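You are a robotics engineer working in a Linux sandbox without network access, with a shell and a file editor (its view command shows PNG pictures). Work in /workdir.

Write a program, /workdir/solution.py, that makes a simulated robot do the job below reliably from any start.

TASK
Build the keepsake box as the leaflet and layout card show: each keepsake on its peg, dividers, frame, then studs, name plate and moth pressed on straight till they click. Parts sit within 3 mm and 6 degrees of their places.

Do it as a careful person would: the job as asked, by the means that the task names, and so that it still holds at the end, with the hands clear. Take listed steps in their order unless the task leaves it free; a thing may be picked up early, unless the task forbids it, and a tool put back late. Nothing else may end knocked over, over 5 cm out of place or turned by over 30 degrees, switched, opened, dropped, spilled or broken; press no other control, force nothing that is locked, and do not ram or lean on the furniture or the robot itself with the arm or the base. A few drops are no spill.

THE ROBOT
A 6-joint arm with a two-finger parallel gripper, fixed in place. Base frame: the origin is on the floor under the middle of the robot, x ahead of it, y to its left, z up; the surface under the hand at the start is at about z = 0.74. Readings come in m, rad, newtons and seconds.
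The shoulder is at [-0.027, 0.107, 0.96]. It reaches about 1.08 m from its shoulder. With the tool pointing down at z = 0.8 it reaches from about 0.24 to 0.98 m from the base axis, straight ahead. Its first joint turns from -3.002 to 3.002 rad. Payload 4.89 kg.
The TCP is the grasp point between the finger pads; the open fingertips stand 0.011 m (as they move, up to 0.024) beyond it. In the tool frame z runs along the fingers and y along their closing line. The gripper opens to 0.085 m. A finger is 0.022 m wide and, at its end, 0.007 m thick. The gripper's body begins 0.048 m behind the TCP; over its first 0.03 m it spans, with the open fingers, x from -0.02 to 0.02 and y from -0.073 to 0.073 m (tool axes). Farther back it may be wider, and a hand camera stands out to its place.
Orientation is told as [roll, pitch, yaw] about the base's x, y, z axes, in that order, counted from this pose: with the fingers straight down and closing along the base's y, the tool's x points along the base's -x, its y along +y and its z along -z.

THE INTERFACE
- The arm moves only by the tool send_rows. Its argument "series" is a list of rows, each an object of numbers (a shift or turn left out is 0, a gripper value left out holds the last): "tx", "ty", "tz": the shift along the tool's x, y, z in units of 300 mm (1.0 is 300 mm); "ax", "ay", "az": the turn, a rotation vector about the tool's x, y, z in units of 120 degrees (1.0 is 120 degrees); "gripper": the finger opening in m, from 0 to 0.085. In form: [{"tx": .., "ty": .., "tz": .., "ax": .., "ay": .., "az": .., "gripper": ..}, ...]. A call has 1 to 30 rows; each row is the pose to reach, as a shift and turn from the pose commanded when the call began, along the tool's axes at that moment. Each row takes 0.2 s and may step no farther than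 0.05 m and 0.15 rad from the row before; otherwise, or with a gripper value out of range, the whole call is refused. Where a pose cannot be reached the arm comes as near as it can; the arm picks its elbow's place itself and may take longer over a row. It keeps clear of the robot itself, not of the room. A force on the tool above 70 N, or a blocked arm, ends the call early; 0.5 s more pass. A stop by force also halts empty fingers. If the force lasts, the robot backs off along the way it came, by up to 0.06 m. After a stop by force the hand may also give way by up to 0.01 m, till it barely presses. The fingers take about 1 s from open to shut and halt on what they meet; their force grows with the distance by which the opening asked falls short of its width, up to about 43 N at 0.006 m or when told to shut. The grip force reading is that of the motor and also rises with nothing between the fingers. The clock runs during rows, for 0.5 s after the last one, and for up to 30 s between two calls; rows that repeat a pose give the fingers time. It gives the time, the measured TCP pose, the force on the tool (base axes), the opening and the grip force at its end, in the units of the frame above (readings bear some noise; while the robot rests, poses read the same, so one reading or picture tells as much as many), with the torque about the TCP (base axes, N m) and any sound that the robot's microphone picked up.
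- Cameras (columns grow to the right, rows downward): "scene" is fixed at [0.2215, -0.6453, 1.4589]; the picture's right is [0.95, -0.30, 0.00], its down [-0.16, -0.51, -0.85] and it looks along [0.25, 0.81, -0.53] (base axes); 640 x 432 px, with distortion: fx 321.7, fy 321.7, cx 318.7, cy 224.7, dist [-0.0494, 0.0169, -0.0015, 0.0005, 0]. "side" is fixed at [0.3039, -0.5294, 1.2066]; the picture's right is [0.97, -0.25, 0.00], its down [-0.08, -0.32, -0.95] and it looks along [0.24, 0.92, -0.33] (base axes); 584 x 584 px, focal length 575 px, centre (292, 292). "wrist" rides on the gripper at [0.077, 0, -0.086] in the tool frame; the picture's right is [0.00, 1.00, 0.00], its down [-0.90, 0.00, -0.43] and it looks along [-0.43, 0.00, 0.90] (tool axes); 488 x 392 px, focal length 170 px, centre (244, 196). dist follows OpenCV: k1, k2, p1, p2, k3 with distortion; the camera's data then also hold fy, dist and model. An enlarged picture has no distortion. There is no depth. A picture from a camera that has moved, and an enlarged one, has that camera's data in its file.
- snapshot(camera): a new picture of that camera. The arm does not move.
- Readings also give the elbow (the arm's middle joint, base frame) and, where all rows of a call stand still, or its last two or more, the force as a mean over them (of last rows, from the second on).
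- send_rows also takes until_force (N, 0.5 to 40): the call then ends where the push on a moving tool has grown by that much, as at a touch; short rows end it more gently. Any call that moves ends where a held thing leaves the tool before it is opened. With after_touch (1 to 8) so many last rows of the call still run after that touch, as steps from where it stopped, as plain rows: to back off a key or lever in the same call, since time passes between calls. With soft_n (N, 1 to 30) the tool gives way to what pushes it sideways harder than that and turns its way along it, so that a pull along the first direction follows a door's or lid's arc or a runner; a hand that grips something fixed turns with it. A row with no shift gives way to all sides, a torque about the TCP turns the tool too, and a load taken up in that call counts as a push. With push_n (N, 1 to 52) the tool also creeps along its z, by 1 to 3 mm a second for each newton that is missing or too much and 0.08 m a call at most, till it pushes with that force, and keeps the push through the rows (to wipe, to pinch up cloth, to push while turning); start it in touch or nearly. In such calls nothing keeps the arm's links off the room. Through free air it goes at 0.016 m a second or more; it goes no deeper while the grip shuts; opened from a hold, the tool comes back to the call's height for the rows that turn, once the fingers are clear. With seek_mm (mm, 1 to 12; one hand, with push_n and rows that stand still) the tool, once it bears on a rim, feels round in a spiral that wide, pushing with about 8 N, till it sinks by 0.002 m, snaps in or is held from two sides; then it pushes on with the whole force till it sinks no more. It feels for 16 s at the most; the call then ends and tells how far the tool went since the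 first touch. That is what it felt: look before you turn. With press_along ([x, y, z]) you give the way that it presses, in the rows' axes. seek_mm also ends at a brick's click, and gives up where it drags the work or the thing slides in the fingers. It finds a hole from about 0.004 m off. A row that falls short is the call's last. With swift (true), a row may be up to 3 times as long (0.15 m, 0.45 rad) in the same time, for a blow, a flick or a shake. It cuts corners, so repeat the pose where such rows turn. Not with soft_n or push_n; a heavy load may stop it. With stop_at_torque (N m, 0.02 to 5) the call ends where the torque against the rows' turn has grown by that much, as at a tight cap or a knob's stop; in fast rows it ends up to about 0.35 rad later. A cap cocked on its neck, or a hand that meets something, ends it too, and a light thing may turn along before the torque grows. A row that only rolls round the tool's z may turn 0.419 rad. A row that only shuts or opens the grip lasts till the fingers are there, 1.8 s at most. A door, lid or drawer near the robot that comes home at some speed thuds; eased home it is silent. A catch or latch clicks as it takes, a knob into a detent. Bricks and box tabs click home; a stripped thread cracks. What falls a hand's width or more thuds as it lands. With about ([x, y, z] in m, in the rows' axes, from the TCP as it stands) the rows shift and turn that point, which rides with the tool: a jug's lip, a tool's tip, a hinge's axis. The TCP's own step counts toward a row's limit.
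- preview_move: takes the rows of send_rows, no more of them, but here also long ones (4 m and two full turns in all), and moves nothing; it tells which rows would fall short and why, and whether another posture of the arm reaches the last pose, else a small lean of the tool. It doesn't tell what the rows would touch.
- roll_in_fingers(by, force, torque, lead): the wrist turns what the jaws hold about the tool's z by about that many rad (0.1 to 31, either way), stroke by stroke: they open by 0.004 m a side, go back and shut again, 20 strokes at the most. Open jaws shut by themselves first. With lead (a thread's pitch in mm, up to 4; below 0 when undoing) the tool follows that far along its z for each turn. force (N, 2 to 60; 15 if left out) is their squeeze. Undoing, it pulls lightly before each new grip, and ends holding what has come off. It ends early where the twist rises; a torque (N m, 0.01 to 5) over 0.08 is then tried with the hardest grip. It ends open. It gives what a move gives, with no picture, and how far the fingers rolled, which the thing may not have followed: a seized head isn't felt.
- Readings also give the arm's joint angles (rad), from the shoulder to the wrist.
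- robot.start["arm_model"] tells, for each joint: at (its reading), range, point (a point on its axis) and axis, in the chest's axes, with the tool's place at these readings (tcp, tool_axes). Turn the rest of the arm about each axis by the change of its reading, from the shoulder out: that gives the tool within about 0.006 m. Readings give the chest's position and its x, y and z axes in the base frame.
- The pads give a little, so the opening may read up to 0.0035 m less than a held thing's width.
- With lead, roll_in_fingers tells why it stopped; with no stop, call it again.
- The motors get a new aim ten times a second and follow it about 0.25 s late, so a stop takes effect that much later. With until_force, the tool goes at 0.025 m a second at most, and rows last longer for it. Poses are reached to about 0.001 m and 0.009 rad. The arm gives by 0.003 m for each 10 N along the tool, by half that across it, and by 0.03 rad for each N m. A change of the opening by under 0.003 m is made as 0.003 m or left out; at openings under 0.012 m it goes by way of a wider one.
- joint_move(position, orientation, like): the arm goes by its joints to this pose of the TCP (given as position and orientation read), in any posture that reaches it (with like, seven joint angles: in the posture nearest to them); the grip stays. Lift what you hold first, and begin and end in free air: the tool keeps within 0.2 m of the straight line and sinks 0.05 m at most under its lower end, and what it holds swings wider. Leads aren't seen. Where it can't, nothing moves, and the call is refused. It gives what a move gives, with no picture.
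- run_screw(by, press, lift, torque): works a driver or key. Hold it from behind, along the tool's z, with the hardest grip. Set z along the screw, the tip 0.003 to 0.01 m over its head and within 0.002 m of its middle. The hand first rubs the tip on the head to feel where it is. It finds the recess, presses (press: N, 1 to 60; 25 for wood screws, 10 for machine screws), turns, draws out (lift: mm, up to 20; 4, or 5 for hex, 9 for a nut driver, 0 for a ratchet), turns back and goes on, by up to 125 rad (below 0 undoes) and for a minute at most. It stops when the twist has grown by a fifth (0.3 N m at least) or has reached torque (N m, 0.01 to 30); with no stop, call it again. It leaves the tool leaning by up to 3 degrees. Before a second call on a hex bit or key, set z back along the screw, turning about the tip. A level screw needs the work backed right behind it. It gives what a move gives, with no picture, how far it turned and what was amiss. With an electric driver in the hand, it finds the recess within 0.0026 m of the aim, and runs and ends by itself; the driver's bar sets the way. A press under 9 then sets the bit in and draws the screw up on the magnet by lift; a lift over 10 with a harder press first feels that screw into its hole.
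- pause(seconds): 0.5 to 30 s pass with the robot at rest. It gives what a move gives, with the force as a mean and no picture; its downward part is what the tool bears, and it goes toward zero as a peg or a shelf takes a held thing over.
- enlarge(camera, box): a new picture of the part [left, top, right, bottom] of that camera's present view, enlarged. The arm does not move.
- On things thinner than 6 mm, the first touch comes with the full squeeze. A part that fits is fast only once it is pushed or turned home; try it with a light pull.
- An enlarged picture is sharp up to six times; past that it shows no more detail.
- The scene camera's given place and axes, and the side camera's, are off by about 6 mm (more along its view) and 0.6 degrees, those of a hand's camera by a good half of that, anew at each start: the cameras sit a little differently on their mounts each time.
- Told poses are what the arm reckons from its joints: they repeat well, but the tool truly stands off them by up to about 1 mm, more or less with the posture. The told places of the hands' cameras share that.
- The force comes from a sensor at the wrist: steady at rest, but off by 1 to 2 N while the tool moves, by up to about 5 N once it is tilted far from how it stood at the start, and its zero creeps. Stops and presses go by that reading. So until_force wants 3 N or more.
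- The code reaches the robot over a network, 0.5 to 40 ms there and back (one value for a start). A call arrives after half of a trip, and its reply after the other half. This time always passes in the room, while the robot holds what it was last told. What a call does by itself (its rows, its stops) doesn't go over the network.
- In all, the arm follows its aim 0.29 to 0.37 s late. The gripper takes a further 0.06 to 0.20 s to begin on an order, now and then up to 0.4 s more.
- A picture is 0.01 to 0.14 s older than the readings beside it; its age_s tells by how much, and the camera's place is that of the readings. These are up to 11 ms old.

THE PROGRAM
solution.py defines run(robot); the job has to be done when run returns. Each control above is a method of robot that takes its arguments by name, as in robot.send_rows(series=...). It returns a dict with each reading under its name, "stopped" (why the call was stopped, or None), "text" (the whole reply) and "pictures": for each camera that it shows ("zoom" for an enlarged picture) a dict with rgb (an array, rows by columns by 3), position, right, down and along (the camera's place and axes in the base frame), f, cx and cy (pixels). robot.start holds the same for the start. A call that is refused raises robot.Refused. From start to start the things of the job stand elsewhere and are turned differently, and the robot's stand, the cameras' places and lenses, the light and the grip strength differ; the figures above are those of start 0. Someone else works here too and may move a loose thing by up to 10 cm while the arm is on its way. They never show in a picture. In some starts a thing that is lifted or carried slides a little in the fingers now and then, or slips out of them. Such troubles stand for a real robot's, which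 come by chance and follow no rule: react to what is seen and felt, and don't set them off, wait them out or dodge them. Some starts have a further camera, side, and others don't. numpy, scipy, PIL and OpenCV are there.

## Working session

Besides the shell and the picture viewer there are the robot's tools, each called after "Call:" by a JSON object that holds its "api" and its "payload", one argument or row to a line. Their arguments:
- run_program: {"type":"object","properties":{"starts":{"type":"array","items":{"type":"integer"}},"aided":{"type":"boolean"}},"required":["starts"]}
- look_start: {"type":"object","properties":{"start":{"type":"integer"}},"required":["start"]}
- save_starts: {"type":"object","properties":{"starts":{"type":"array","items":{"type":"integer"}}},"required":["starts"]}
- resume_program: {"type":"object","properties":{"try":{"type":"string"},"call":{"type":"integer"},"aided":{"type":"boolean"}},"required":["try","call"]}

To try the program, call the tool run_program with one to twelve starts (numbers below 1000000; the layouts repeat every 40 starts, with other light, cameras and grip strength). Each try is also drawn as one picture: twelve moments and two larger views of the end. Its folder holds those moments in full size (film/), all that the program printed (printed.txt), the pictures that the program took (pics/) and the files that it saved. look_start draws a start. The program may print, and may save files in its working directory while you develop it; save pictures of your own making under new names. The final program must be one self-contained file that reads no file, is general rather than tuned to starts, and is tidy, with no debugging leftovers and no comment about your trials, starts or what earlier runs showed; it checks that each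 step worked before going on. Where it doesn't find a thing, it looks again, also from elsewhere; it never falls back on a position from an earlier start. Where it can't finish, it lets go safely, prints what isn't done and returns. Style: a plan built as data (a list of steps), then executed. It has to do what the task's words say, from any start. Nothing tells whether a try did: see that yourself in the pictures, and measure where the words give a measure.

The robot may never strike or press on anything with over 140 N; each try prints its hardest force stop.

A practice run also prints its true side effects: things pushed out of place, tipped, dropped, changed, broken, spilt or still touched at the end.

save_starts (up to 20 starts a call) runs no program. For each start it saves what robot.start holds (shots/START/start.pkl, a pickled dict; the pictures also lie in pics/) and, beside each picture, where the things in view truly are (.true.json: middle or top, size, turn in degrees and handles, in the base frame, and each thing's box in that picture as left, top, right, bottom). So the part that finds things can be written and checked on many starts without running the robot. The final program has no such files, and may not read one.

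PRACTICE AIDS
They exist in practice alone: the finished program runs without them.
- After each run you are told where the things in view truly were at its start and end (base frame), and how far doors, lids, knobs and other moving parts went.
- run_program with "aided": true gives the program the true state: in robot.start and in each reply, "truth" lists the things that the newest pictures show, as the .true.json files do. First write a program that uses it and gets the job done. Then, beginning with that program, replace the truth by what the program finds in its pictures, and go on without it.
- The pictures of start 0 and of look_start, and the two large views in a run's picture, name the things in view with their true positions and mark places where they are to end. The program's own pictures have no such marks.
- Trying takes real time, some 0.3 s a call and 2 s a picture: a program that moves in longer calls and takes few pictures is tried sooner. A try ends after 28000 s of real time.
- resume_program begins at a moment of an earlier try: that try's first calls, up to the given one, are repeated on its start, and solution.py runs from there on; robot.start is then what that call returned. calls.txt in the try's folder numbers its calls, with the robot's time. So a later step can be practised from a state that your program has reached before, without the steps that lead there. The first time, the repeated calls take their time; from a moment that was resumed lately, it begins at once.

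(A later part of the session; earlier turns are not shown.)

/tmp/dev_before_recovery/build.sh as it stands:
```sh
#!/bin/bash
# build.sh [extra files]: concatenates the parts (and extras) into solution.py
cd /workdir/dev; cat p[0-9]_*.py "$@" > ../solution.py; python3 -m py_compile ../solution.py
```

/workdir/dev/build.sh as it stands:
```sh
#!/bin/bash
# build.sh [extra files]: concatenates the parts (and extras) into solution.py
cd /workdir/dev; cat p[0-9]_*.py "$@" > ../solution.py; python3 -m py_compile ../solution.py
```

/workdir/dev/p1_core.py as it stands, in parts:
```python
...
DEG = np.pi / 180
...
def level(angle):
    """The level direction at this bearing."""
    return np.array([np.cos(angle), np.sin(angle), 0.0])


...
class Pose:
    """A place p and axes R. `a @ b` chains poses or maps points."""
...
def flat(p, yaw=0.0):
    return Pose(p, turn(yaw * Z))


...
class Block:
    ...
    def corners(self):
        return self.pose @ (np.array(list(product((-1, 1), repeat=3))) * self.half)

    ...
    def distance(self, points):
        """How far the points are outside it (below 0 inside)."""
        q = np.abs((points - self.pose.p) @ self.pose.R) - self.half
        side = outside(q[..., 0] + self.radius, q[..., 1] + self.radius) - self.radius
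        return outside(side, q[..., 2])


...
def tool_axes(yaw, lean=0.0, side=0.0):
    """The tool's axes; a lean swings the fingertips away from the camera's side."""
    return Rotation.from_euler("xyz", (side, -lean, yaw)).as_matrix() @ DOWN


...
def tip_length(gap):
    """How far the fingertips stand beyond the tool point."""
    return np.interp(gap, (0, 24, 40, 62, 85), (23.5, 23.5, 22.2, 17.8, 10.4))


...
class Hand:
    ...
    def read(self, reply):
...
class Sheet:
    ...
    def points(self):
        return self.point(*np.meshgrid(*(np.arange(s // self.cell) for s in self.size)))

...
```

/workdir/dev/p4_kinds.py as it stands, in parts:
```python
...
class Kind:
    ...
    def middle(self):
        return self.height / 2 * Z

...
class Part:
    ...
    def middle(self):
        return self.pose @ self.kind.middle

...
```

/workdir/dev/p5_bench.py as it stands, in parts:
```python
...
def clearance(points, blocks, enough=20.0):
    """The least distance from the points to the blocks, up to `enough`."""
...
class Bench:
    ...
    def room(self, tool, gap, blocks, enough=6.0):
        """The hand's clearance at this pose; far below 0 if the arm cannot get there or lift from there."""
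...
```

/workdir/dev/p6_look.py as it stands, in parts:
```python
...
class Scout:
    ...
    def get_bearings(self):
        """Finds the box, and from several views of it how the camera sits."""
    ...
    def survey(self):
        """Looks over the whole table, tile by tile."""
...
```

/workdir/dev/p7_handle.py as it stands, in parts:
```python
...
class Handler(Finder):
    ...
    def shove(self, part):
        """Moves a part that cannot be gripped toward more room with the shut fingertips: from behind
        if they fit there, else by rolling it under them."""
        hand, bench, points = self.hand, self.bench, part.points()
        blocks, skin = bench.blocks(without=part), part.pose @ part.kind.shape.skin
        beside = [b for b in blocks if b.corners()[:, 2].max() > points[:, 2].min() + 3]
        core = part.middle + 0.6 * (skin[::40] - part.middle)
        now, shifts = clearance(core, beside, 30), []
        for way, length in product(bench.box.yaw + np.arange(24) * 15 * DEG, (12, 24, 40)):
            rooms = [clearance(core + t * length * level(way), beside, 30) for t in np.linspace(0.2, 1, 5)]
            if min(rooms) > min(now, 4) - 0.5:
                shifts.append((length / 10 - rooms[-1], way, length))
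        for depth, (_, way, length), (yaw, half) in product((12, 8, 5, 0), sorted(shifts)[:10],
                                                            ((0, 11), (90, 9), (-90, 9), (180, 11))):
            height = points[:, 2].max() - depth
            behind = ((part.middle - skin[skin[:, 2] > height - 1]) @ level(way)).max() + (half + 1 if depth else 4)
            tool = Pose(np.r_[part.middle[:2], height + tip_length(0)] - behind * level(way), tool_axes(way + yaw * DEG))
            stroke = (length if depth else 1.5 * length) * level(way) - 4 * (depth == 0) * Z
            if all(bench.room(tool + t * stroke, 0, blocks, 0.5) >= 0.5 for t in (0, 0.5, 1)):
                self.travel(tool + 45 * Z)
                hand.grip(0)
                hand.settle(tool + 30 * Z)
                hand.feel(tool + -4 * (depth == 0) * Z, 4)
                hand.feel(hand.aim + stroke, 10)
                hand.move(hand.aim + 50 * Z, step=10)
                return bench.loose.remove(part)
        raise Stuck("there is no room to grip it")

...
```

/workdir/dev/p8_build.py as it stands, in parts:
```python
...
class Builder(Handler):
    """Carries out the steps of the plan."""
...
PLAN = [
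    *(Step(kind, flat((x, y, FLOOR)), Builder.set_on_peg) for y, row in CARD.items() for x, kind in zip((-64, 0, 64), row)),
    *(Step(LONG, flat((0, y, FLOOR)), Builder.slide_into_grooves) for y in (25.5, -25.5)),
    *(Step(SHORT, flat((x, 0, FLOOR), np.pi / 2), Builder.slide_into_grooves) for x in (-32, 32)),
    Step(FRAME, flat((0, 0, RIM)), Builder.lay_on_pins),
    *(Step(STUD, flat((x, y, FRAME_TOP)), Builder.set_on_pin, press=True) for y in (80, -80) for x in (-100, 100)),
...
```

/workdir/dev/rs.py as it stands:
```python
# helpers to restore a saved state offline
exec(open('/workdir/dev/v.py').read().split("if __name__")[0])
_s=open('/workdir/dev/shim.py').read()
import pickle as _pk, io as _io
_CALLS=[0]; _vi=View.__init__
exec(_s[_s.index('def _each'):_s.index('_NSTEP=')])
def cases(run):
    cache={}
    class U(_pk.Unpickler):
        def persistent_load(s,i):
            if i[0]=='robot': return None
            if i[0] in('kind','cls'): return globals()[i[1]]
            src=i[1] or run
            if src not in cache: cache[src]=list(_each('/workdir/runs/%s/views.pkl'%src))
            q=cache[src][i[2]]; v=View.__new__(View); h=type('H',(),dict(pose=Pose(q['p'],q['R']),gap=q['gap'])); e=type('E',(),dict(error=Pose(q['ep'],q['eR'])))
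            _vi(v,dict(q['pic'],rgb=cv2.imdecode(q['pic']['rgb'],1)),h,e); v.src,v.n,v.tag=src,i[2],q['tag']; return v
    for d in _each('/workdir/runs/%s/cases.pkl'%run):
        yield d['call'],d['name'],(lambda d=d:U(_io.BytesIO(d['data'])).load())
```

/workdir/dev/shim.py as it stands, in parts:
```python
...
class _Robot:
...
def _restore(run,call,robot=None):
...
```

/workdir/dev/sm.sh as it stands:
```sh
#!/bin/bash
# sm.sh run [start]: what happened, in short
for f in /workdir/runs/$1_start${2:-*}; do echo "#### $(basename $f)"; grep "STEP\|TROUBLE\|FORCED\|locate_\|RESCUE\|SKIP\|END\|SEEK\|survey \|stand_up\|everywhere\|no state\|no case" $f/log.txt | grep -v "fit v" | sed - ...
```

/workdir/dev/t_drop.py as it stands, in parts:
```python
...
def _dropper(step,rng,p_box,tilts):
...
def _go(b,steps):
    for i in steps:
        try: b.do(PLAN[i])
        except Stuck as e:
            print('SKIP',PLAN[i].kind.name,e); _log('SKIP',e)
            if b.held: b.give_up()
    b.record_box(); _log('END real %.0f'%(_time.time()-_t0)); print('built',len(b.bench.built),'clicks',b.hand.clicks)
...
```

Call:
{"api": "resume_program", "payload": {
  "try": "026_start8",
  "call": 266
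}}

```text
start 8: the program ran to its end; ended at 475 s after 23 calls; force stops 0; side effects: none; picture: runs/029_start8/film.png
truly, at the start (base frame, m): long divider middle [0.4, -0.629, 0.76], turned -135.0 degrees; short divider middle [0.375, -0.604, 0.76], turned -135.0 degrees; long divider middle [0.449, -0.678, 0.76], turned -135.0 degrees; short divider middle [0.424, -0.653, 0.76], turned -135.0 degrees; red thread reel middle [0.47, -0.772, 0.754], turned 92.0 degrees; silver thimble middle [0.358, -0.432, 0.752], turned -127.0 degrees; blue melon bead middle [0.276, -0.571, 0.75], turned -44.0 degrees; chess pawn middle [0.306, -0.442, 0.755], turned -63.0 degrees; clay flower middle [0.308, -0.753, 0.751], turned -140.0 degrees; brass bell middle [0.334, -0.549, 0.754], turned -108.0 degrees; wooden acorn middle [0.292, -0.38, 0.754], turned -1.0 degrees; china drawer pull middle [0.226, -0.488, 0.752], turned -145.0 degrees; green thread bobbin middle [0.256, -0.52, 0.75], turned -42.0 degrees; face frame middle [0.683, -0.117, 0.746], turned -36.0 degrees; corner stud middle [0.551, -0.204, 0.745], turned 86.0 degrees; corner stud middle [0.583, -0.242, 0.745], turned 140.0 degrees
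truly, at the end (base frame, m): long divider middle [0.4, -0.628, 0.761], turned -134.0 degrees; short divider middle [0.375, -0.604, 0.76], turned -136.0 degrees; long divider middle [0.448, -0.677, 0.761], turned -135.0 degrees; short divider middle [0.424, -0.653, 0.76], turned -135.0 degrees; red thread reel middle [0.594, -0.362, 0.76], turned 111.0 degrees; silver thimble middle [0.549, -0.407, 0.758], turned -84.0 degrees; blue melon bead middle [0.276, -0.571, 0.75], turned -44.0 degrees; chess pawn middle [0.306, -0.442, 0.755], turned -63.0 degrees; clay flower middle [0.35, -0.647, 0.751], turned -154.0 degrees; brass bell middle [0.334, -0.549, 0.754], turned -108.0 degrees; wooden acorn middle [0.292, -0.38, 0.754], turned -1.0 degrees; china drawer pull middle [0.226, -0.488, 0.752], turned -145.0 degrees; green thread bobbin middle [0.256, -0.52, 0.75], turned -42.0 degrees; face frame middle [0.683, -0.117, 0.746], turned -36.0 degrees; corner stud middle [0.551, -0.204, 0.745], turned 86.0 degrees; corner stud middle [0.583, -0.242, 0.745], turned 140.0 degrees
flower: resumed
SKIP flower there is no room to grip it
built 2 clicks 0
```

```bash
cd /workdir; dev/sm.sh 029 | head -24
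```

```text
#### 029_start8
[266] == STEP 4 flower
[284] locate_small v4-7 [310.1 80.2 11.31] tilt 131 yaw 73 score 0.7 cpu 3
[287] NO GRIP -> RESCUE by shove
[287] SKIP there is no room to grip it
[289] END
```

```bash
cd /workdir; cat > /tmp/a.py <<'E'
exec(open('/workdir/dev/rs.py').read())
b,d=_restore('026_start8',287); bench=b.bench
part=bench.loose[-1]; points=part.points()
blocks, skin = bench.blocks(without=part), part.pose @ part.kind.shape.skin
beside = [b for b in blocks if b.corners()[:, 2].max() > points[:, 2].min() + 3]
core = part.middle + 0.6 * (skin[::40] - part.middle)
now, shifts = clearance(core, beside, 30), []
for way, length in product(bench.box.yaw + np.arange(24) * 15 * DEG, (12, 24, 40)):
    rooms = [clearance(core + t * length * level(way), beside, 30) for t in np.linspace(0.2, 1, 5)]
    if min(rooms) > min(now, 4) - 0.5: shifts.append((length / 10 - rooms[-1], round((way-bench.box.yaw)/DEG), length))
print(now,sorted(shifts)[:10])
for y in (0,2,4,6):
  for yaw in (0,90,180,270):
    tool=Pose(np.r_[part.middle[:2],points[:,2].max()-4+23.5]+bench.box.R@(-8,y,0),tool_axes(bench.box.yaw+yaw*DEG)); print(y,yaw,round(bench.room(tool,0,blocks),1),end=' | ')
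  print()
E
python3 /tmp/a.py
```

```text
3.820655506779289 [(np.float64(-6.610796653923319), 30, 12), (np.float64(-5.727884087324537), 15, 12), (np.float64(-5.2084896967043), 15, 24), (np.float64(-5.073650719869465), 150, 12), (np.float64(-4.124121814087309), 45, 12), (np.float64(-4.11171548242144), 135, 12), (np.float64(-3.7250193396727047), 165, 12), (np.float64(-2.907420361483344), 0, 40), (np.float64(-2.622104957589481), 0, 12), (np.float64(-2.6192060559690935), 180, 12)]
0 0 -0.8 | 0 90 0.3 | 0 180 -0.8 | 0 270 0.3 | 
2 0 -0.2 | 2 90 2.3 | 2 180 -0.2 | 2 270 2.3 | 
4 0 1.8 | 4 90 4.3 | 4 180 1.8 | 4 270 4.3 | 
6 0 1.2 | 6 90 3.7 | 6 180 1.2 | 6 270 3.7 | 
```

```bash
cd /workdir/dev; python3 - <<'E'
s=open('p7_handle.py').read()
a=s.index('        core = part.middle'); b=s.index('            stroke = ')
s=s[:a]+'''        core = part.middle + 0.6 * (skin[::40] - part.middle)
        ring = part.middle + np.array([r * level(a) for r in (20, 30) for a in np.arange(16) * np.pi / 8])
        least, shifts = min(clearance(core, beside), 4) - 0.5, []
        for way, length in product(bench.box.yaw + np.arange(24) * 15 * DEG, (15, 30)):
            if all(clearance(core + t * length * level(way), beside) > least for t in np.linspace(0.2, 1, 5)):
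                openness = np.min([b.distance(ring + length * level(way)) for b in beside], 0).clip(0, 8).mean()
                shifts.append((-openness, way, length))
        for (_, way, length), depth, (yaw, half), aside in product(
                sorted(shifts), (12, 8, 5, 0), ((0, 11), (90, 9), (-90, 9), (180, 11)), (0, -4, 4)):
            height = points[:, 2].max() - depth
            behind = ((part.middle - skin[skin[:, 2] > height - 1]) @ level(way)).max() + (half + 1 if depth else 4)
            tool = flat((*part.middle[:2], height + tip_length(0)), way) @ Pose((-behind, aside, 0), tool_axes(yaw * DEG))
'''+s[b:]
open('p7_handle.py','w').write(s)
E
./build.sh shim.py t_drop.py t_2.py
```

```text
(no output)
```

Call:
{"api": "resume_program", "payload": {
  "try": "026_start8",
  "call": 266
}}

```text
start 8: the program ran to its end; ended at 758 s after 168 calls; force stops 0; side effects: none; picture: runs/030_start8/film.png
truly, at the start (base frame, m): long divider middle [0.4, -0.629, 0.76], turned -135.0 degrees; short divider middle [0.375, -0.604, 0.76], turned -135.0 degrees; long divider middle [0.449, -0.678, 0.76], turned -135.0 degrees; short divider middle [0.424, -0.653, 0.76], turned -135.0 degrees; red thread reel middle [0.47, -0.772, 0.754], turned 92.0 degrees; silver thimble middle [0.358, -0.432, 0.752], turned -127.0 degrees; blue melon bead middle [0.276, -0.571, 0.75], turned -44.0 degrees; chess pawn middle [0.306, -0.442, 0.755], turned -63.0 degrees; clay flower middle [0.308, -0.753, 0.751], turned -140.0 degrees; brass bell middle [0.334, -0.549, 0.754], turned -108.0 degrees; wooden acorn middle [0.292, -0.38, 0.754], turned -1.0 degrees; china drawer pull middle [0.226, -0.488, 0.752], turned -145.0 degrees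; green thread bobbin middle [0.256, -0.52, 0.75], turned -42.0 degrees; face frame middle [0.683, -0.117, 0.746], turned -36.0 degrees; corner stud middle [0.551, -0.204, 0.745], turned 86.0 degrees; corner stud middle [0.583, -0.242, 0.745], turned 140.0 degrees
truly, at the end (base frame, m): long divider middle [0.4, -0.628, 0.761], turned -134.0 degrees; short divider middle [0.375, -0.604, 0.76], turned -136.0 degrees; long divider middle [0.448, -0.677, 0.761], turned -135.0 degrees; short divider middle [0.424, -0.653, 0.76], turned -135.0 degrees; red thread reel middle [0.594, -0.362, 0.76], turned 111.0 degrees; silver thimble middle [0.549, -0.407, 0.758], turned -84.0 degrees; blue melon bead middle [0.276, -0.571, 0.75], turned -44.0 degrees; chess pawn middle [0.306, -0.442, 0.755], turned -63.0 degrees; clay flower middle [0.513, -0.371, 0.757], turned 15.0 degrees; brass bell middle [0.334, -0.549, 0.754], turned -108.0 degrees; wooden acorn middle [0.292, -0.38, 0.754], turned -1.0 degrees; china drawer pull middle [0.226, -0.488, 0.752], turned -145.0 degrees; green thread bobbin middle [0.256, -0.52, 0.75], turned -42.0 degrees; face frame middle [0.683, -0.117, 0.746], turned -36.0 degrees; corner stud middle [0.551, -0.204, 0.745], turned 86.0 degrees; corner stud middle [0.583, -0.242, 0.745], turned 140.0 degrees
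flower: resumed
built 3 clicks 0
```

```bash
cd /workdir; dev/sm.sh 030 | head -24
```

```text
#### 030_start8
[266] == STEP 4 flower
[284] locate_small v4-7 [310.1 80.3 11.27] tilt 131 yaw 74 score 0.7 cpu 3
[287] NO GRIP -> RESCUE by shove
[311] locate_small v13-16 [317.8 83.5 11.38] tilt 132 yaw 71 score 0.6 cpu 3
[313] grip 28.6 w 25.9 lean 0 play 5 RESCUE then 60 -> tilt 91
[343] locate_small v23-26 [382.2 33.2 13.41] tilt 26 yaw -123 score 0.4 cpu 2
[346] grip 4.5 w 25.5 lean 30 play 12 RESCUE then 0 -> tilt 8
[375] locate_small v33-36 [376.3 27.9 12.03] tilt 91 yaw -136 score 0.7 cpu 2
[378] grip 4.6 w 25.5 lean 40 play 12 RESCUE then 48 -> tilt 3
[408] locate_small v43-46 [381.4 33.2 11.7 ] tilt 1 yaw 156 score 0.7 cpu 2
[434] END
```

```bash
cd /workdir/dev; cat > t_1.py <<'E'
def run(robot):
    b=Builder(_Robot(robot)); b.get_bearings(); b.survey()
    rng=np.random.default_rng(int(abs(b.bench.box.p[0])*10))
    for i in (9+rng.integers(2),11+rng.integers(2)): _dropper(PLAN[i],rng,0.5,(0,0,15))
    _dropper(PLAN[13],rng,0.5,(0,))
    for i in (15,18,19): _dropper(PLAN[i],rng,0.0,(0,55,55))
    _go(b,range(20))
E
./build.sh shim.py t_drop.py t_1.py
```

```text
(no output)
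```

Call:
{"api": "run_program", "payload": {
  "starts": [3,6,10,11]
}}

```text
start 3: the program ran to its end; ended at 3441 s after 2209 calls; force stops 0; side effects: none; picture: runs/031_start3/film.png
truly, at the start (base frame, m): long divider middle [0.876, 0.293, 0.76], turned -45.0 degrees; short divider middle [0.851, 0.269, 0.76], turned -45.0 degrees; long divider middle [0.926, 0.343, 0.76], turned -45.0 degrees; short divider middle [0.901, 0.318, 0.76], turned -45.0 degrees; red thread reel middle [0.856, 0.104, 0.754], turned -33.0 degrees; silver thimble middle [0.735, 0.248, 0.752], turned -71.0 degrees; blue melon bead middle [0.643, 0.203, 0.75], turned 45.0 degrees; chess pawn middle [0.811, 0.405, 0.755], turned -53.0 degrees; clay flower middle [0.83, 0.166, 0.751], turned 134.0 degrees; brass bell middle [0.723, 0.138, 0.754], turned 12.0 degrees; wooden acorn middle [0.551, 0.256, 0.754], turned -87.0 degrees; china drawer pull middle [0.822, 0.48, 0.752], turned -111.0 degrees; green thread bobbin middle [0.698, 0.216, 0.75], turned 17.0 degrees; face frame middle [0.356, 0.638, 0.746], turned 135.0 degrees; corner stud middle [0.422, 0.433, 0.745], turned -141.0 degrees; corner stud middle [0.529, 0.771, 0.745], turned -45.0 degrees
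truly, at the end (base frame, m): long divider middle [0.638, 0.425, 0.761], turned -45.0 degrees; short divider middle [0.598, 0.396, 0.778], turned -66.0 degrees; long divider middle [0.602, 0.389, 0.762], turned 135.0 degrees; short divider middle [0.916, 0.362, 0.755], turned -76.0 degrees; red thread reel middle [0.61, 0.488, 0.76], turned 8.0 degrees; silver thimble middle [0.656, 0.443, 0.757], turned -51.0 degrees; blue melon bead middle [0.701, 0.398, 0.756], turned 90.0 degrees; chess pawn middle [0.575, 0.452, 0.76], turned -36.0 degrees; clay flower middle [0.62, 0.406, 0.757], turned 172.0 degrees; brass bell middle [0.665, 0.362, 0.76], turned -4.0 degrees; wooden acorn middle [0.539, 0.416, 0.759], turned -49.0 degrees; china drawer pull middle [0.583, 0.371, 0.758], turned -101.0 degrees; green thread bobbin middle [0.629, 0.325, 0.756], turned 45.0 degrees; face frame middle [0.62, 0.407, 0.784], turned 135.0 degrees; corner stud middle [0.493, 0.421, 0.796], turned -147.0 degrees; corner stud middle [0.634, 0.279, 0.796], turned -82.0 degrees
pull: it is no longer where it was seen
long divider: forced drop
long divider: it is no longer where it was seen
long divider: it is no longer where it was seen
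short divider: forced drop
short divider: a move was stopped: the part slipped out
short divider: it does not go into its grooves
short divider: it does not go into its grooves
short divider: it does not go into its grooves
short divider: a move was stopped: the part slipped out
SKIP short divider there is no room to grip it
short divider: it is no longer where it was seen
short divider: it is no longer where it was seen
short divider: it is no longer where it was seen
short divider: it is no longer where it was seen
short divider: what the fingers closed on is 0 mm wide
short divider: it is no longer where it was seen
short divider: it is no longer where it was seen
short divider: it is no longer where it was seen
short divider: it is no longer where it was seen
short divider: what the fingers closed on is 0 mm wide
short divider: it is no longer where it was seen
short divider: it is no longer where it was seen
short divider: it is no longer where it was seen
short divider: it is no longer where it was seen
SKIP short divider it is no longer where it was seen
frame: forced drop
stud: forced drop
name plate: forced drop
moth: forced drop
built 18 clicks 6

start 6: the program ran to its end; ended at 1537 s after 1028 calls; force stops 0; side effects: none; picture: runs/031_start6/film.png
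truly, at the start (base frame, m): long divider middle [0.911, 0.329, 0.76], turned -45.0 degrees; short divider middle [0.887, 0.304, 0.76], turned -45.0 degrees; long divider middle [0.961, 0.378, 0.76], turned -45.0 degrees; short divider middle [0.936, 0.354, 0.76], turned -45.0 degrees; red thread reel middle [0.766, 0.192, 0.754], turned -61.0 degrees; silver thimble middle [0.835, 0.244, 0.752], turned -37.0 degrees; blue melon bead middle [0.817, 0.302, 0.75], turned -124.0 degrees; chess pawn middle [0.816, 0.159, 0.755], turned -178.0 degrees; clay flower middle [0.606, 0.272, 0.751], turned -84.0 degrees; brass bell middle [0.713, 0.226, 0.754], turned -151.0 degrees; wooden acorn middle [0.843, 0.12, 0.754], turned -113.0 degrees; china drawer pull middle [0.513, 0.403, 0.752], turned 28.0 degrees; green thread bobbin middle [0.854, 0.425, 0.75], turned 134.0 degrees; face frame middle [0.371, 0.656, 0.746], turned 143.0 degrees; corner stud middle [0.578, 0.567, 0.745], turned 170.0 degrees; corner stud middle [0.65, 0.63, 0.745], turned -129.0 degrees
truly, at the end (base frame, m): long divider middle [0.671, 0.459, 0.761], turned -45.0 degrees; short divider middle [0.631, 0.464, 0.761], turned 45.0 degrees; long divider middle [0.635, 0.423, 0.761], turned -45.0 degrees; short divider middle [0.676, 0.419, 0.761], turned 45.0 degrees; red thread reel middle [0.644, 0.523, 0.76], turned -18.0 degrees; silver thimble middle [0.69, 0.477, 0.757], turned -21.0 degrees; blue melon bead middle [0.735, 0.432, 0.756], turned -98.0 degrees; chess pawn middle [0.608, 0.487, 0.76], turned -118.0 degrees; clay flower middle [0.654, 0.441, 0.757], turned -30.0 degrees; brass bell middle [0.699, 0.397, 0.76], turned -171.0 degrees; wooden acorn middle [0.572, 0.45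, 0.759], turned -61.0 degrees; china drawer pull middle [0.618, 0.406, 0.758], turned 31.0 degrees; green thread bobbin middle [0.663, 0.36, 0.756], turned 140.0 degrees; face frame middle [0.654, 0.441, 0.784], turned 135.0 degrees; corner stud middle [0.668, 0.314, 0.796], turned -128.0 degrees; corner stud middle [0.526, 0.456, 0.796], turned 172.0 degrees
flower: it is no longer where it was seen
long divider: forced drop
long divider: a move was stopped: the part slipped out
long divider: a move was stopped: the part slipped out
long divider: what the fingers closed on is 0 mm wide
short divider: forced drop
frame: forced drop
stud: forced drop
name plate: forced drop
moth: forced drop
built 20 clicks 6

start 10: the program ran to its end; ended at 3980 s after 2336 calls; force stops 0; side effects: none; picture: runs/031_start10/film.png
truly, at the start (base frame, m): long divider middle [0.876, 0.294, 0.76], turned -45.0 degrees; short divider middle [0.851, 0.269, 0.76], turned -45.0 degrees; long divider middle [0.925, 0.343, 0.76], turned -45.0 degrees; short divider middle [0.901, 0.319, 0.76], turned -45.0 degrees; red thread reel middle [0.947, 0.392, 0.754], turned -125.0 degrees; silver thimble middle [0.856, 0.207, 0.752], turned -158.0 degrees; blue melon bead middle [0.433, 0.409, 0.75], turned -119.0 degrees; chess pawn middle [0.756, 0.058, 0.755], turned 76.0 degrees; clay flower middle [0.651, 0.231, 0.751], turned 143.0 degrees; brass bell middle [0.713, 0.267, 0.754], turned 48.0 degrees; wooden acorn middle [0.862, 0.097, 0.754], turned -21.0 degrees; china drawer pull middle [0.733, 0.48, 0.752], turned 127.0 degrees; green thread bobbin middle [0.795, 0.447, 0.75], turned 160.0 degrees; face frame middle [0.381, 0.547, 0.746], turned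 -138.0 degrees; corner stud middle [0.36, 0.759, 0.745], turned 53.0 degrees; corner stud middle [0.628, 0.581, 0.745], turned -159.0 degrees
truly, at the end (base frame, m): long divider middle [0.722, 0.243, 0.741], turned 76.0 degrees; short divider middle [0.596, 0.411, 0.758], turned -79.0 degrees; long divider middle [0.988, 0.321, 0.751], turned -30.0 degrees; short divider middle [0.898, 0.323, 0.761], turned -45.0 degrees; red thread reel middle [0.608, 0.489, 0.76], turned 8.0 degrees; silver thimble middle [0.653, 0.444, 0.757], turned -130.0 degrees; blue melon bead middle [0.699, 0.398, 0.756], turned -109.0 degrees; chess pawn middle [0.572, 0.452, 0.761], turned 124.0 degrees; clay flower middle [0.618, 0.407, 0.757], turned -180.0 degrees; brass bell middle [0.663, 0.362, 0.76], turned 33.0 degrees; wooden acorn middle [0.536, 0.416, 0.759], turned 23.0 degrees; china drawer pull middle [0.581, 0.371, 0.758], turned 119.0 degrees; green thread bobbin middle [0.627, 0.326, 0.756], turned 150.0 degrees; face frame middle [0.618, 0.408, 0.784], turned 135.0 degrees; corner stud middle [0.603, 0.534, 0.796], turned 26.0 degrees; corner stud middle [0.491, 0.421, 0.796], turned -171.0 degrees
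reel: a move was stopped: the part slipped out
long divider: forced drop
long divider: it is no longer where it was seen
long divider: it does not span the box
long divider: it did not topple onto the finger
long divider: what the fingers closed on is 0 mm wide
long divider: what the fingers closed on is 0 mm wide
long divider: what the fingers closed on is 0 mm wide
long divider: what the fingers closed on is 0 mm wide
long divider: what the fingers closed on is 0 mm wide
long divider: what the fingers closed on is 0 mm wide
long divider: what the fingers closed on is 0 mm wide
long divider: what the fingers closed on is 0 mm wide
long divider: what the fingers closed on is 0 mm wide
long divider: what the fingers closed on is 0 mm wide
long divider: what the fingers closed on is 0 mm wide
long divider: what the fingers closed on is 0 mm wide
long divider: what the fingers closed on is 0 mm wide
SKIP long divider what the fingers closed on is 0 mm wide
short divider: forced drop
short divider: it does not go into its grooves
SKIP short divider there is no room to grip it
short divider: it does not span the box
SKIP short divider there is no room to grip it
frame: forced drop
stud: forced drop
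stud: it does not go on
stud: what the fingers closed on is 0 mm wide
stud: what the fingers closed on is 0 mm wide
stud: what the fingers closed on is 0 mm wide
stud: what the fingers closed on is 0 mm wide
SKIP stud it was not found
name plate: forced drop
moth: forced drop
built 16 clicks 5

start 11: the program ran to its end; ended at 3121 s after 1970 calls; force stops 0; side effects: none; picture: runs/031_start11/film.png
truly, at the start (base frame, m): long divider middle [0.841, 0.329, 0.76], turned -45.0 degrees; short divider middle [0.816, 0.304, 0.76], turned -45.0 degrees; long divider middle [0.89, 0.379, 0.76], turned -45.0 degrees; short divider middle [0.865, 0.354, 0.76], turned -45.0 degrees; red thread reel middle [0.724, 0.323, 0.754], turned -180.0 degrees; silver thimble middle [0.966, 0.418, 0.752], turned 36.0 degrees; blue melon bead middle [0.769, 0.139, 0.75], turned 74.0 degrees; chess pawn middle [0.695, 0.264, 0.755], turned -21.0 degrees; clay flower middle [0.833, 0.168, 0.751], turned -140.0 degrees; brass bell middle [0.696, 0.524, 0.754], turned 70.0 degrees; wooden acorn middle [0.69, 0.198, 0.754], turned 1.0 degrees; china drawer pull middle [0.542, 0.276, 0.752], turned -37.0 degrees; green thread bobbin middle [0.898, 0.209, 0.75], turned 26.0 degrees; face frame middle [0.317, 0.58, 0.746], turned -52.0 degrees; corner stud middle [0.509, 0.632, 0.745], turned -33.0 degrees; corner stud middle [0.319, 0.797, 0.745], turned -107.0 degrees
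truly, at the end (base frame, m): long divider middle [0.6, 0.46, 0.761], turned -45.0 degrees; short divider middle [0.552, 0.435, 0.759], turned 135.0 degrees; long divider middle [0.927, 0.117, 0.755], turned -166.0 degrees; short divider middle [0.866, 0.353, 0.761], turned -45.0 degrees; red thread reel middle [0.573, 0.523, 0.76], turned -145.0 degrees; silver thimble middle [0.618, 0.478, 0.757], turned 22.0 degrees; blue melon bead middle [0.663, 0.433, 0.756], turned 123.0 degrees; chess pawn middle [0.537, 0.487, 0.76], turned 7.0 degrees; clay flower middle [0.582, 0.443, 0.757], turned -108.0 degrees; brass bell middle [0.628, 0.397, 0.76], turned 33.0 degrees; wooden acorn middle [0.501, 0.451, 0.759], turned 34.0 degrees; china drawer pull middle [0.546, 0.406, 0.758], turned -30.0 degrees; green thread bobbin middle [0.591, 0.36, 0.756], turned 37.0 degrees; face frame middle [0.582, 0.442, 0.784], turned 135.0 degrees; corner stud middle [0.455, 0.456, 0.796], turned -41.0 degrees; corner stud middle [0.71, 0.428, 0.796], turned -128.0 degrees
long divider: forced drop
long divider: what the fingers closed on is 0 mm wide
long divider: what the fingers closed on is 0 mm wide
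long divider: what the fingers closed on is 0 mm wide
long divider: what the fingers closed on is 0 mm wide
long divider: what the fingers closed on is 0 mm wide
long divider: what the fingers closed on is 0 mm wide
long divider: what the fingers closed on is 0 mm wide
long divider: what the fingers closed on is 0 mm wide
long divider: what the fingers closed on is 0 mm wide
long divider: what the fingers closed on is 0 mm wide
long divider: what the fingers closed on is 0 mm wide
long divider: what the fingers closed on is 0 mm wide
long divider: what the fingers closed on is 0 mm wide
SKIP long divider what the fingers closed on is 0 mm wide
short divider: forced drop
short divider: what the fingers closed on is 0 mm wide
short divider: what the fingers closed on is 0 mm wide
short divider: what the fingers closed on is 0 mm wide
short divider: it is no longer where it was seen
short divider: what the fingers closed on is 0 mm wide
short divider: what the fingers closed on is 0 mm wide
short divider: what the fingers closed on is 0 mm wide
short divider: what the fingers closed on is 0 mm wide
short divider: what the fingers closed on is 0 mm wide
short divider: what the fingers closed on is 0 mm wide
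short divider: what the fingers closed on is 0 mm wide
short divider: what the fingers closed on is 0 mm wide
short divider: what the fingers closed on is 0 mm wide
SKIP short divider what the fingers closed on is 0 mm wide
short divider: it does not go into its grooves
short divider: it does not go into its grooves
short divider: it does not span the box
short divider: it does not go into its grooves
short divider: it does not go into its grooves
short divider: it does not go into its grooves
SKIP short divider it does not go into its grooves
frame: forced drop
stud: forced drop
name plate: forced drop
moth: forced drop
built 17 clicks 6
```

```bash
cd /workdir; dev/sm.sh 031 | grep -v "STEP [0-8] " | uniq -f1 | head -150
```

```text
#### 031_start10
[46] survey 17 blobs 2 boards True ['frame', 'short divider', 'long divider', 'short divider', 'long divider']
[84] locate_small v38-41 [213.4 8.3 14.27] tilt 180 yaw 86 score 0.8 cpu 2
[99] !! TROUBLE in travel a move was stopped: the part slipped out
[118] locate_small v51-54 [205.8 52.3 14.17] tilt 179 yaw 46 score 0.8 cpu 2
[352] == STEP 9 long divider
[368] FORCED DROP at [86.4 50.6 83.76] tilt 15 yaw 6
[381] locate_big v140-143 [77.6 37.9 39.1 ] tilt 94 yaw -7 score 0.4 cpu 2
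[383] grip 0.0 w 31.0 lean 6 play 14 RESCUE then 0 -> tilt 90
[385] !! TROUBLE in pick it is no longer where it was seen
[395] locate_big v146-149 [77.5 38. 38.62] tilt 89 yaw -7 score 0.3 cpu 2
[452] !! TROUBLE in rest_on_rim it does not span the box
[470] locate_big v162-165 [265.5 171.4 21.22] tilt 0 yaw -1 score 0.6 cpu 2
[523] == STEP 10 long divider
[553] survey 9 blobs 2 boards True ['frame', 'short divider', 'short divider']
[555] search_everywhere
[557] locate_big v197-197 [85.5 42.5 37.22] tilt 90 yaw -0 score 0.5 cpu 1
[559] grip 1.7 w 31.0 lean 4 play 14 RESCUE then 0 -> tilt 90
[567] stand_up
[574] !! TROUBLE in stand_up it did not topple onto the finger
[585] locate_big v200-203 [219.3 -17.0 2.72] tilt 86 yaw -50 score 0.6 cpu 3
[588] grip 0.0 w 31.0 lean 4 play 14 RESCUE then 0 -> tilt 90
[595] !! TROUBLE in pick what the fingers closed on is 0 mm wide
[605] locate_big v206-209 [228.7 -8.6 1.99] tilt 93 yaw 130 score 0.6 cpu 2
[607] grip 0.0 w 31.0 lean 3 play 14 RESCUE then 0 -> tilt 90
[615] !! TROUBLE in pick what the fingers closed on is 0 mm wide
[624] locate_big v212-215 [221.8 -14.7 1.91] tilt 93 yaw 129 score 0.6 cpu 3
[626] grip 0.0 w 31.0 lean 3 play 14 RESCUE then 0 -> tilt 90
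[632] !! TROUBLE in pick what the fingers closed on is 0 mm wide
[641] locate_big v218-221 [214.9 -20.2 1.65] tilt 93 yaw 129 score 0.6 cpu 3
[644] grip 0.0 w 31.0 lean 3 play 14 RESCUE then 0 -> tilt 90
[650] !! TROUBLE in pick what the fingers closed on is 0 mm wide
[659] locate_big v224-227 [206.9 -26.7 2.92] tilt 86 yaw 129 score 0.5 cpu 3
[661] grip 0.0 w 31.0 lean 4 play 14 RESCUE then 0 -> tilt 90
[667] !! TROUBLE in pick what the fingers closed on is 0 mm wide
[677] locate_big v230-233 [217.0 -17.9 1.99] tilt 93 yaw -51 score 0.6 cpu 2
[679] grip 0.0 w 31.0 lean 3 play 14 RESCUE then 0 -> tilt 90
[687] !! TROUBLE in pick what the fingers closed on is 0 mm wide
[697] locate_big v236-239 [209.1 -24.5 1.83] tilt 93 yaw 129 score 0.5 cpu 2
[699] grip 0.0 w 31.0 lean 3 play 14 RESCUE then 0 -> tilt 90
[707] !! TROUBLE in pick what the fingers closed on is 0 mm wide
[717] locate_big v242-245 [200.7 -31.4 2.9 ] tilt 86 yaw 129 score 0.6 cpu 2
[719] grip 0.0 w 31.0 lean 4 play 14 RESCUE then 0 -> tilt 90
[727] !! TROUBLE in pick what the fingers closed on is 0 mm wide
[737] locate_big v248-251 [210.5 -23.3 2.35] tilt 86 yaw 129 score 0.6 cpu 2
[740] grip 0.0 w 31.0 lean 4 play 14 RESCUE then 0 -> tilt 90
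[747] !! TROUBLE in pick what the fingers closed on is 0 mm wide
[757] locate_big v254-257 [220.7 -15.1 2.1 ] tilt 93 yaw 129 score 0.5 cpu 2
[759] grip 0.0 w 31.0 lean 3 play 14 RESCUE then 0 -> tilt 90
[767] !! TROUBLE in pick what the fingers closed on is 0 mm wide
[776] locate_big v260-263 [212.6 -21.5 1.59] tilt 93 yaw 129 score 0.7 cpu 3
[779] grip 0.0 w 31.0 lean 3 play 14 RESCUE then 0 -> tilt 90
[786] !! TROUBLE in pick what the fingers closed on is 0 mm wide
[795] locate_big v266-269 [205.6 -27.4 1.84] tilt 93 yaw 129 score 0.6 cpu 3
[797] grip 0.0 w 31.0 lean 3 play 14 RESCUE then 0 -> tilt 90
[805] !! TROUBLE in pick what the fingers closed on is 0 mm wide
[814] locate_big v272-275 [197.4 -34.5 1.92] tilt 93 yaw 128 score 0.6 cpu 2
[816] grip 0.0 w 31.0 lean 3 play 14 RESCUE then 0 -> tilt 90
[824] !! TROUBLE in pick what the fingers closed on is 0 mm wide
[824] SKIP what the fingers closed on is 0 mm wide
[824] == STEP 11 short divider
[840] FORCED DROP at [-13.2 -16.7 64.71] tilt 15 yaw -32
[852] locate_big v282-285 [-14.7 -12.7 18.76] tilt 44 yaw -36 score 0.1 cpu 3
[942] locate_big v302-305 [341.7 205.2 11.17] tilt 85 yaw 15 score 0.5 cpu 2
[944] NO GRIP -> RESCUE by shove
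[944] SKIP there is no room to grip it
[944] == STEP 12 short divider
[1003] !! TROUBLE in rest_on_rim it does not span the box
[1021] locate_big v319-322 [341.4 204.0 10.74] tilt 85 yaw 15 score 0.5 cpu 2
[1023] NO GRIP -> RESCUE by shove
[1023] SKIP there is no room to grip it
[1023] == STEP 13 frame
[1038] FORCED DROP at [-2.1 19.2 75.26] tilt 0 yaw 115
[1049] locate_big v328-331 [-2.0 19.5 59.97] tilt 6 yaw 115 score 0.4 cpu 2
[1069] == STEP 14 stud
[1103] == STEP 15 stud
[1120] FORCED DROP at [-232.7 218.8 47.6 ] tilt 0 yaw -173
[1135] locate_small v354-357 [-198.9 225.4 8.24] tilt 90 yaw 100 score 0.9 cpu 2
[1138] grip 6.1 w 16.0 lean 30 play 12 RESCUE then 55 -> tilt 5
[1171] locate_small v364-367 [-267.4 103.4 5.07] tilt 4 yaw 64 score 0.7 cpu 2
[1191] SEEK
[1192] !! TROUBLE in thread_on it does not go on
[1215] locate_small v379-382 [146.7 40.1 5.79] tilt 86 yaw -151 score 0.3 cpu 2
[1224] locate_small v383-386 [ 243.7 -118.3 6.78] tilt 69 yaw 113 score 0.2 cpu 2
[1233] locate_small v387-390 [270.2 61.3 18.5 ] tilt 68 yaw -179 score 0.4 cpu 2
[1242] locate_small v391-394 [102.3 86.2 54.03] tilt 71 yaw -175 score 0.4 cpu 3
[1251] locate_small v395-398 [187.4 140.0 10.99] tilt 95 yaw -2 score 0.3 cpu 2
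[1275] SEEK
[1287] == STEP 16 stud
[1322] == STEP 17 stud
[1350] survey 7 blobs 2 boards True ['short divider']
[1350] search_everywhere
[1376] locate_small v444-447 [128.9 36.8 17.97] tilt 87 yaw -93 score 0.3 cpu 2
[1385] locate_small v448-451 [206.6 131.1 39.07] tilt 66 yaw -159 score 0.3 cpu 3
[1394] locate_small v452-455 [ 243.6 -118.2 5.81] tilt 66 yaw 112 score 0.2 cpu 2
[1403] locate_small v456-459 [270.2 61.2 18.44] tilt 69 yaw 180 score 0.3 cpu 2
[1411] locate_small v460-463 [288.8 125.3 19.51] tilt 89 yaw -89 score 0.3 cpu 2
[1420] locate_small v464-467 [232.1 77.2 15.76] tilt 44 yaw 65 score 0.2 cpu 2
[1430] locate_small v468-471 [287.0 130.2 37.8 ] tilt 69 yaw -177 score 0.4 cpu 2
[1439] locate_small v472-475 [292.3 166.1 16.24] tilt 42 yaw -115 score 0.3 cpu 2
[1445] locate_small v476-478 [298.0 136.7 45.76] tilt 115 yaw 0 score 0.5 cpu 2
[1447] grip 11.0 w 16.0 lean 30 play 12 RESCUE then 60 -> tilt 25
[1455] !! TROUBLE in pick what the fingers closed on is 0 mm wide
[1472] locate_small v485-488 [287.7 126.5 18.66] tilt 108 yaw -85 score 0.4 cpu 2
[1481] locate_small v489-492 [270.3 58.8 15.68] tilt 62 yaw 170 score 0.3 cpu 2
[1490] locate_small v493-496 [187.3 141.0 10.08] tilt 84 yaw 178 score 0.4 cpu 2
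[1499] locate_small v497-500 [129.9 34.2 15.26] tilt 107 yaw -93 score 0.3 cpu 2
[1508] locate_small v501-504 [ 243.5 -117.4 6.26] tilt 68 yaw 121 score 0.2 cpu 2
[1537] survey 7 blobs 2 boards True ['short divider']
[1537] search_everywhere
[1563] locate_small v532-535 [129.7 34.8 15.44] tilt 106 yaw -92 score 0.3 cpu 2
[1572] locate_small v536-539 [206.0 132.2 40.29] tilt 75 yaw -176 score 0.4 cpu 2
[1581] locate_small v540-543 [ 243.4 -117.3 6.02] tilt 68 yaw 122 score 0.2 cpu 2
[1590] locate_small v544-547 [269.7 59.7 15.57] tilt 47 yaw -179 score 0.4 cpu 2
[1598] locate_small v548-551 [287.9 126.6 18.34] tilt 109 yaw -86 score 0.3 cpu 3
[1607] locate_small v552-555 [243.9 88.2 24.77] tilt 22 yaw -156 score 0.2 cpu 2
[1617] locate_small v556-559 [287.1 130.2 38.4 ] tilt 70 yaw -178 score 0.4 cpu 2
[1626] locate_small v560-563 [278.0 160.3 18.39] tilt 75 yaw 88 score 0.3 cpu 2
[1632] locate_small v564-566 [297.5 138.0 44.24] tilt 113 yaw 0 score 0.5 cpu 2
[1634] grip 12.2 w 16.0 lean 15 play 12 RESCUE then 60 -> tilt 38
[1642] !! TROUBLE in pick what the fingers closed on is 0 mm wide
[1660] locate_small v573-576 [269.9 61.2 18.49] tilt 69 yaw 180 score 0.3 cpu 2
[1669] locate_small v577-580 [187.3 141.1 9.7 ] tilt 85 yaw 178 score 0.4 cpu 2
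[1678] locate_small v581-584 [147.3 40.0 6.37] tilt 70 yaw -152 score 0.3 cpu 2
[1687] locate_small v585-588 [ 242.5 -117.9 5.17] tilt 48 yaw 41 score 0.2 cpu 2
[1716] survey 7 blobs 2 boards True ['short divider']
[1716] search_everywhere
[1742] locate_small v616-619 [129.9 36.2 17.96] tilt 95 yaw -94 score 0.3 cpu 2
[1751] locate_small v620-623 [187.4 140.7 8.15] tilt 76 yaw -4 score 0.3 cpu 3
[1760] locate_small v624-627 [ 243.5 -118.2 6.1 ] tilt 66 yaw 111 score 0.1 cpu 2
[1769] locate_small v628-631 [270.5 58.8 15.7 ] tilt 61 yaw 172 score 0.4 cpu 2
[1778] locate_small v632-635 [244.6 142.7 41.09] tilt 86 yaw 1 score 0.4 cpu 2
[1787] locate_small v636-639 [242.8 87.4 27.31] tilt 56 yaw -92 score 0.3 cpu 2
[1797] locate_small v640-643 [287.1 130.2 38.26] tilt 70 yaw -178 score 0.4 cpu 2
[1806] locate_small v644-647 [291.6 166.8 17.17] tilt 43 yaw -159 score 0.3 cpu 2
[1812] locate_small v648-650 [297.4 136.5 46.52] tilt 114 yaw 1 score 0.5 cpu 2
[1814] grip 11.0 w 16.0 lean 30 play 12 RESCUE then 60 -> tilt 24
[1821] !! TROUBLE in pick what the fingers closed on is 0 mm wide
[1838] locate_small v657-660 [269.9 59.9 15.42] tilt 46 yaw -176 score 0.3 cpu 2
[1847] locate_small v661-664 [187.2 141.1 9.71] tilt 85 yaw 178 score 0.4 cpu 3
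[1856] locate_small v665-668 [129.3 35.1 16.29] tilt 86 yaw -96 score 0.3 cpu 2
[1865] locate_small v669-672 [ 243.3 -117.5 6.66] tilt 68 yaw 121 score 0.2 cpu 2
[1894] survey 7 blobs 2 boards True ['short divider']
[1894] search_everywhere
[1920] locate_small v700-703 [129.8 34.4 15.02] tilt 107 yaw -92 score 0.3 cpu 2
[1929] locate_small v704-707 [187.3 140.9 8.5 ] tilt 80 yaw -1 score 0.4 cpu 3
[1938] locate_small v708-711 [ 243.4 -117.4 6.83] tilt 68 yaw 121 score 0.2 cpu 2
[1947] locate_small v712-715 [269.9 60.0 16.16] tilt 48 yaw -177 score 0.3 cpu 2
[1956] locate_small v716-719 [269.6 137.1 46.54] tilt 114 yaw -12 score 0.3 cpu 3
[1965] locate_small v720-723 [232.3 94.6 15.8 ] tilt 46 yaw 87 score 0.2 cpu 2
```

```bash
cd /workdir
for s in 3 6 11; do echo "## $s"; dev/sm.sh 031 $s | grep "locate_big\|FORCED\|stand_up\|STEP 9\|STEP 1[0-3]\|TROUBLE" | awk '/STEP 9/{f=1} f' | sed -e 's/!! TROUBLE in //' -e 's/ cpu.*//' -e 's/locate_big //' | cut -c1-72 | head -$( [ $s = 3 ] && echo 26 || echo 17 ); done
```

```text
## 3
[340] == STEP 9 long divider
[356] FORCED DROP at [86.4 52.1 83.49] tilt 15 yaw 6
[370] v147-150 [76. 38.7 35.24] tilt 90 yaw 8 score 0.3
[374] pick it is no longer where it was seen
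[384] v153-156 [76.5 38.5 34.94] tilt 89 yaw 8 score 0.3
[389] pick it is no longer where it was seen
[400] v159-162 [76.2 38.6 34.93] tilt 89 yaw 8 score 0.3
[411] stand_up
[440] v165-168 [260.8 -14.9 15.78] tilt 0 yaw -0 score 0.5
[460] == STEP 10 long divider
[486] == STEP 11 short divider
[501] FORCED DROP at [-13.4 -16.2 64.16] tilt 15 yaw -32
[514] v184-187 [-15.4 -17.5 43.97] tilt 32 yaw -27 score 0.2
[528] travel a move was stopped: the part slipped out
[537] v192-195 [262.5 137.3 19.8 ] tilt 0 yaw 0 score 0.5
[622] v211-214 [261.6 137.0 19.62] tilt 0 yaw 0 score 0.6
[707] v230-233 [259.0 137.0 19.75] tilt 0 yaw 0 score 0.4
[777] travel a move was stopped: the part slipped out
[786] v249-252 [264.5 161.9 14.81] tilt 90 yaw -25 score 0.5
[802] v254-257 [265.0 162.8 14.91] tilt 90 yaw -28 score 0.5
[820] v259-262 [241.5 178.3 15.39] tilt 90 yaw -31 score 0.5
[822] == STEP 12 short divider
[860] v284-286 [ -9.8 -14.2 37.6 ] tilt 42 yaw -23 score 0.3
[869] v287-290 [ -9.4 -14.4 37.48] tilt 42 yaw -23 score 0.2
[878] v291-294 [-387.0 -192.8 134.86] tilt 94 yaw -0 score 0.4
[883] pick it is no longer where it was seen
## 6
[308] == STEP 9 long divider
[333] == STEP 10 long divider
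[348] FORCED DROP at [ 19.6 -17.3 67.56] tilt 4 yaw 41
[360] v129-132 [ 26.8 -27.0 39.7 ] tilt 91 yaw 41 score 0.2
[395] v153-153 [ 28. -26.7 38.45] tilt 88 yaw 41 score 0.3
[403] v154-157 [ 27.9 -26.4 39.75] tilt 92 yaw 41 score 0.3
[414] stand_up
[422] travel a move was stopped: the part slipped out
[431] v160-163 [226.0 -71.7 0.87] tilt 90 yaw 109 score 0.5
[441] stand_up
[445] stand_up a move was stopped: the part slipped out
[455] v166-169 [271.6 10.7 1.3 ] tilt 87 yaw -27 score 0.6
[465] pick what the fingers closed on is 0 mm wide
[476] v172-175 [266.2 0.6 1.75] tilt 91 yaw -27 score 0.7
[486] stand_up
[515] v178-181 [260.0 -15.5 15.42] tilt 0 yaw 15 score 0.6
[537] == STEP 11 short divider
## 11
[328] == STEP 9 long divider
[354] == STEP 10 long divider
[369] FORCED DROP at [124.7 82.8 84.6 ] tilt 0 yaw 6
[381] v138-141 [136.7 117.6 2.36] tilt 95 yaw -2 score 0.5
[391] pick what the fingers closed on is 0 mm wide
[402] v144-147 [135.6 107.3 1.36] tilt 92 yaw -9 score 0.5
[413] pick what the fingers closed on is 0 mm wide
[423] v150-153 [133.7 102.9 1.57] tilt 93 yaw -16 score 0.4
[431] pick what the fingers closed on is 0 mm wide
[441] v156-159 [133.7 102.4 1.96] tilt 95 yaw -20 score 0.5
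[449] pick what the fingers closed on is 0 mm wide
[460] v162-165 [133.8 102.5 1.59] tilt 95 yaw -20 score 0.5
[472] pick what the fingers closed on is 0 mm wide
[483] v168-171 [136.5 108.8 1.36] tilt 95 yaw -21 score 0.5
[494] pick what the fingers closed on is 0 mm wide
[505] v174-177 [133.1 99.5 1.87] tilt 93 yaw -21 score 0.4
[515] pick what the fingers closed on is 0 mm wide
```

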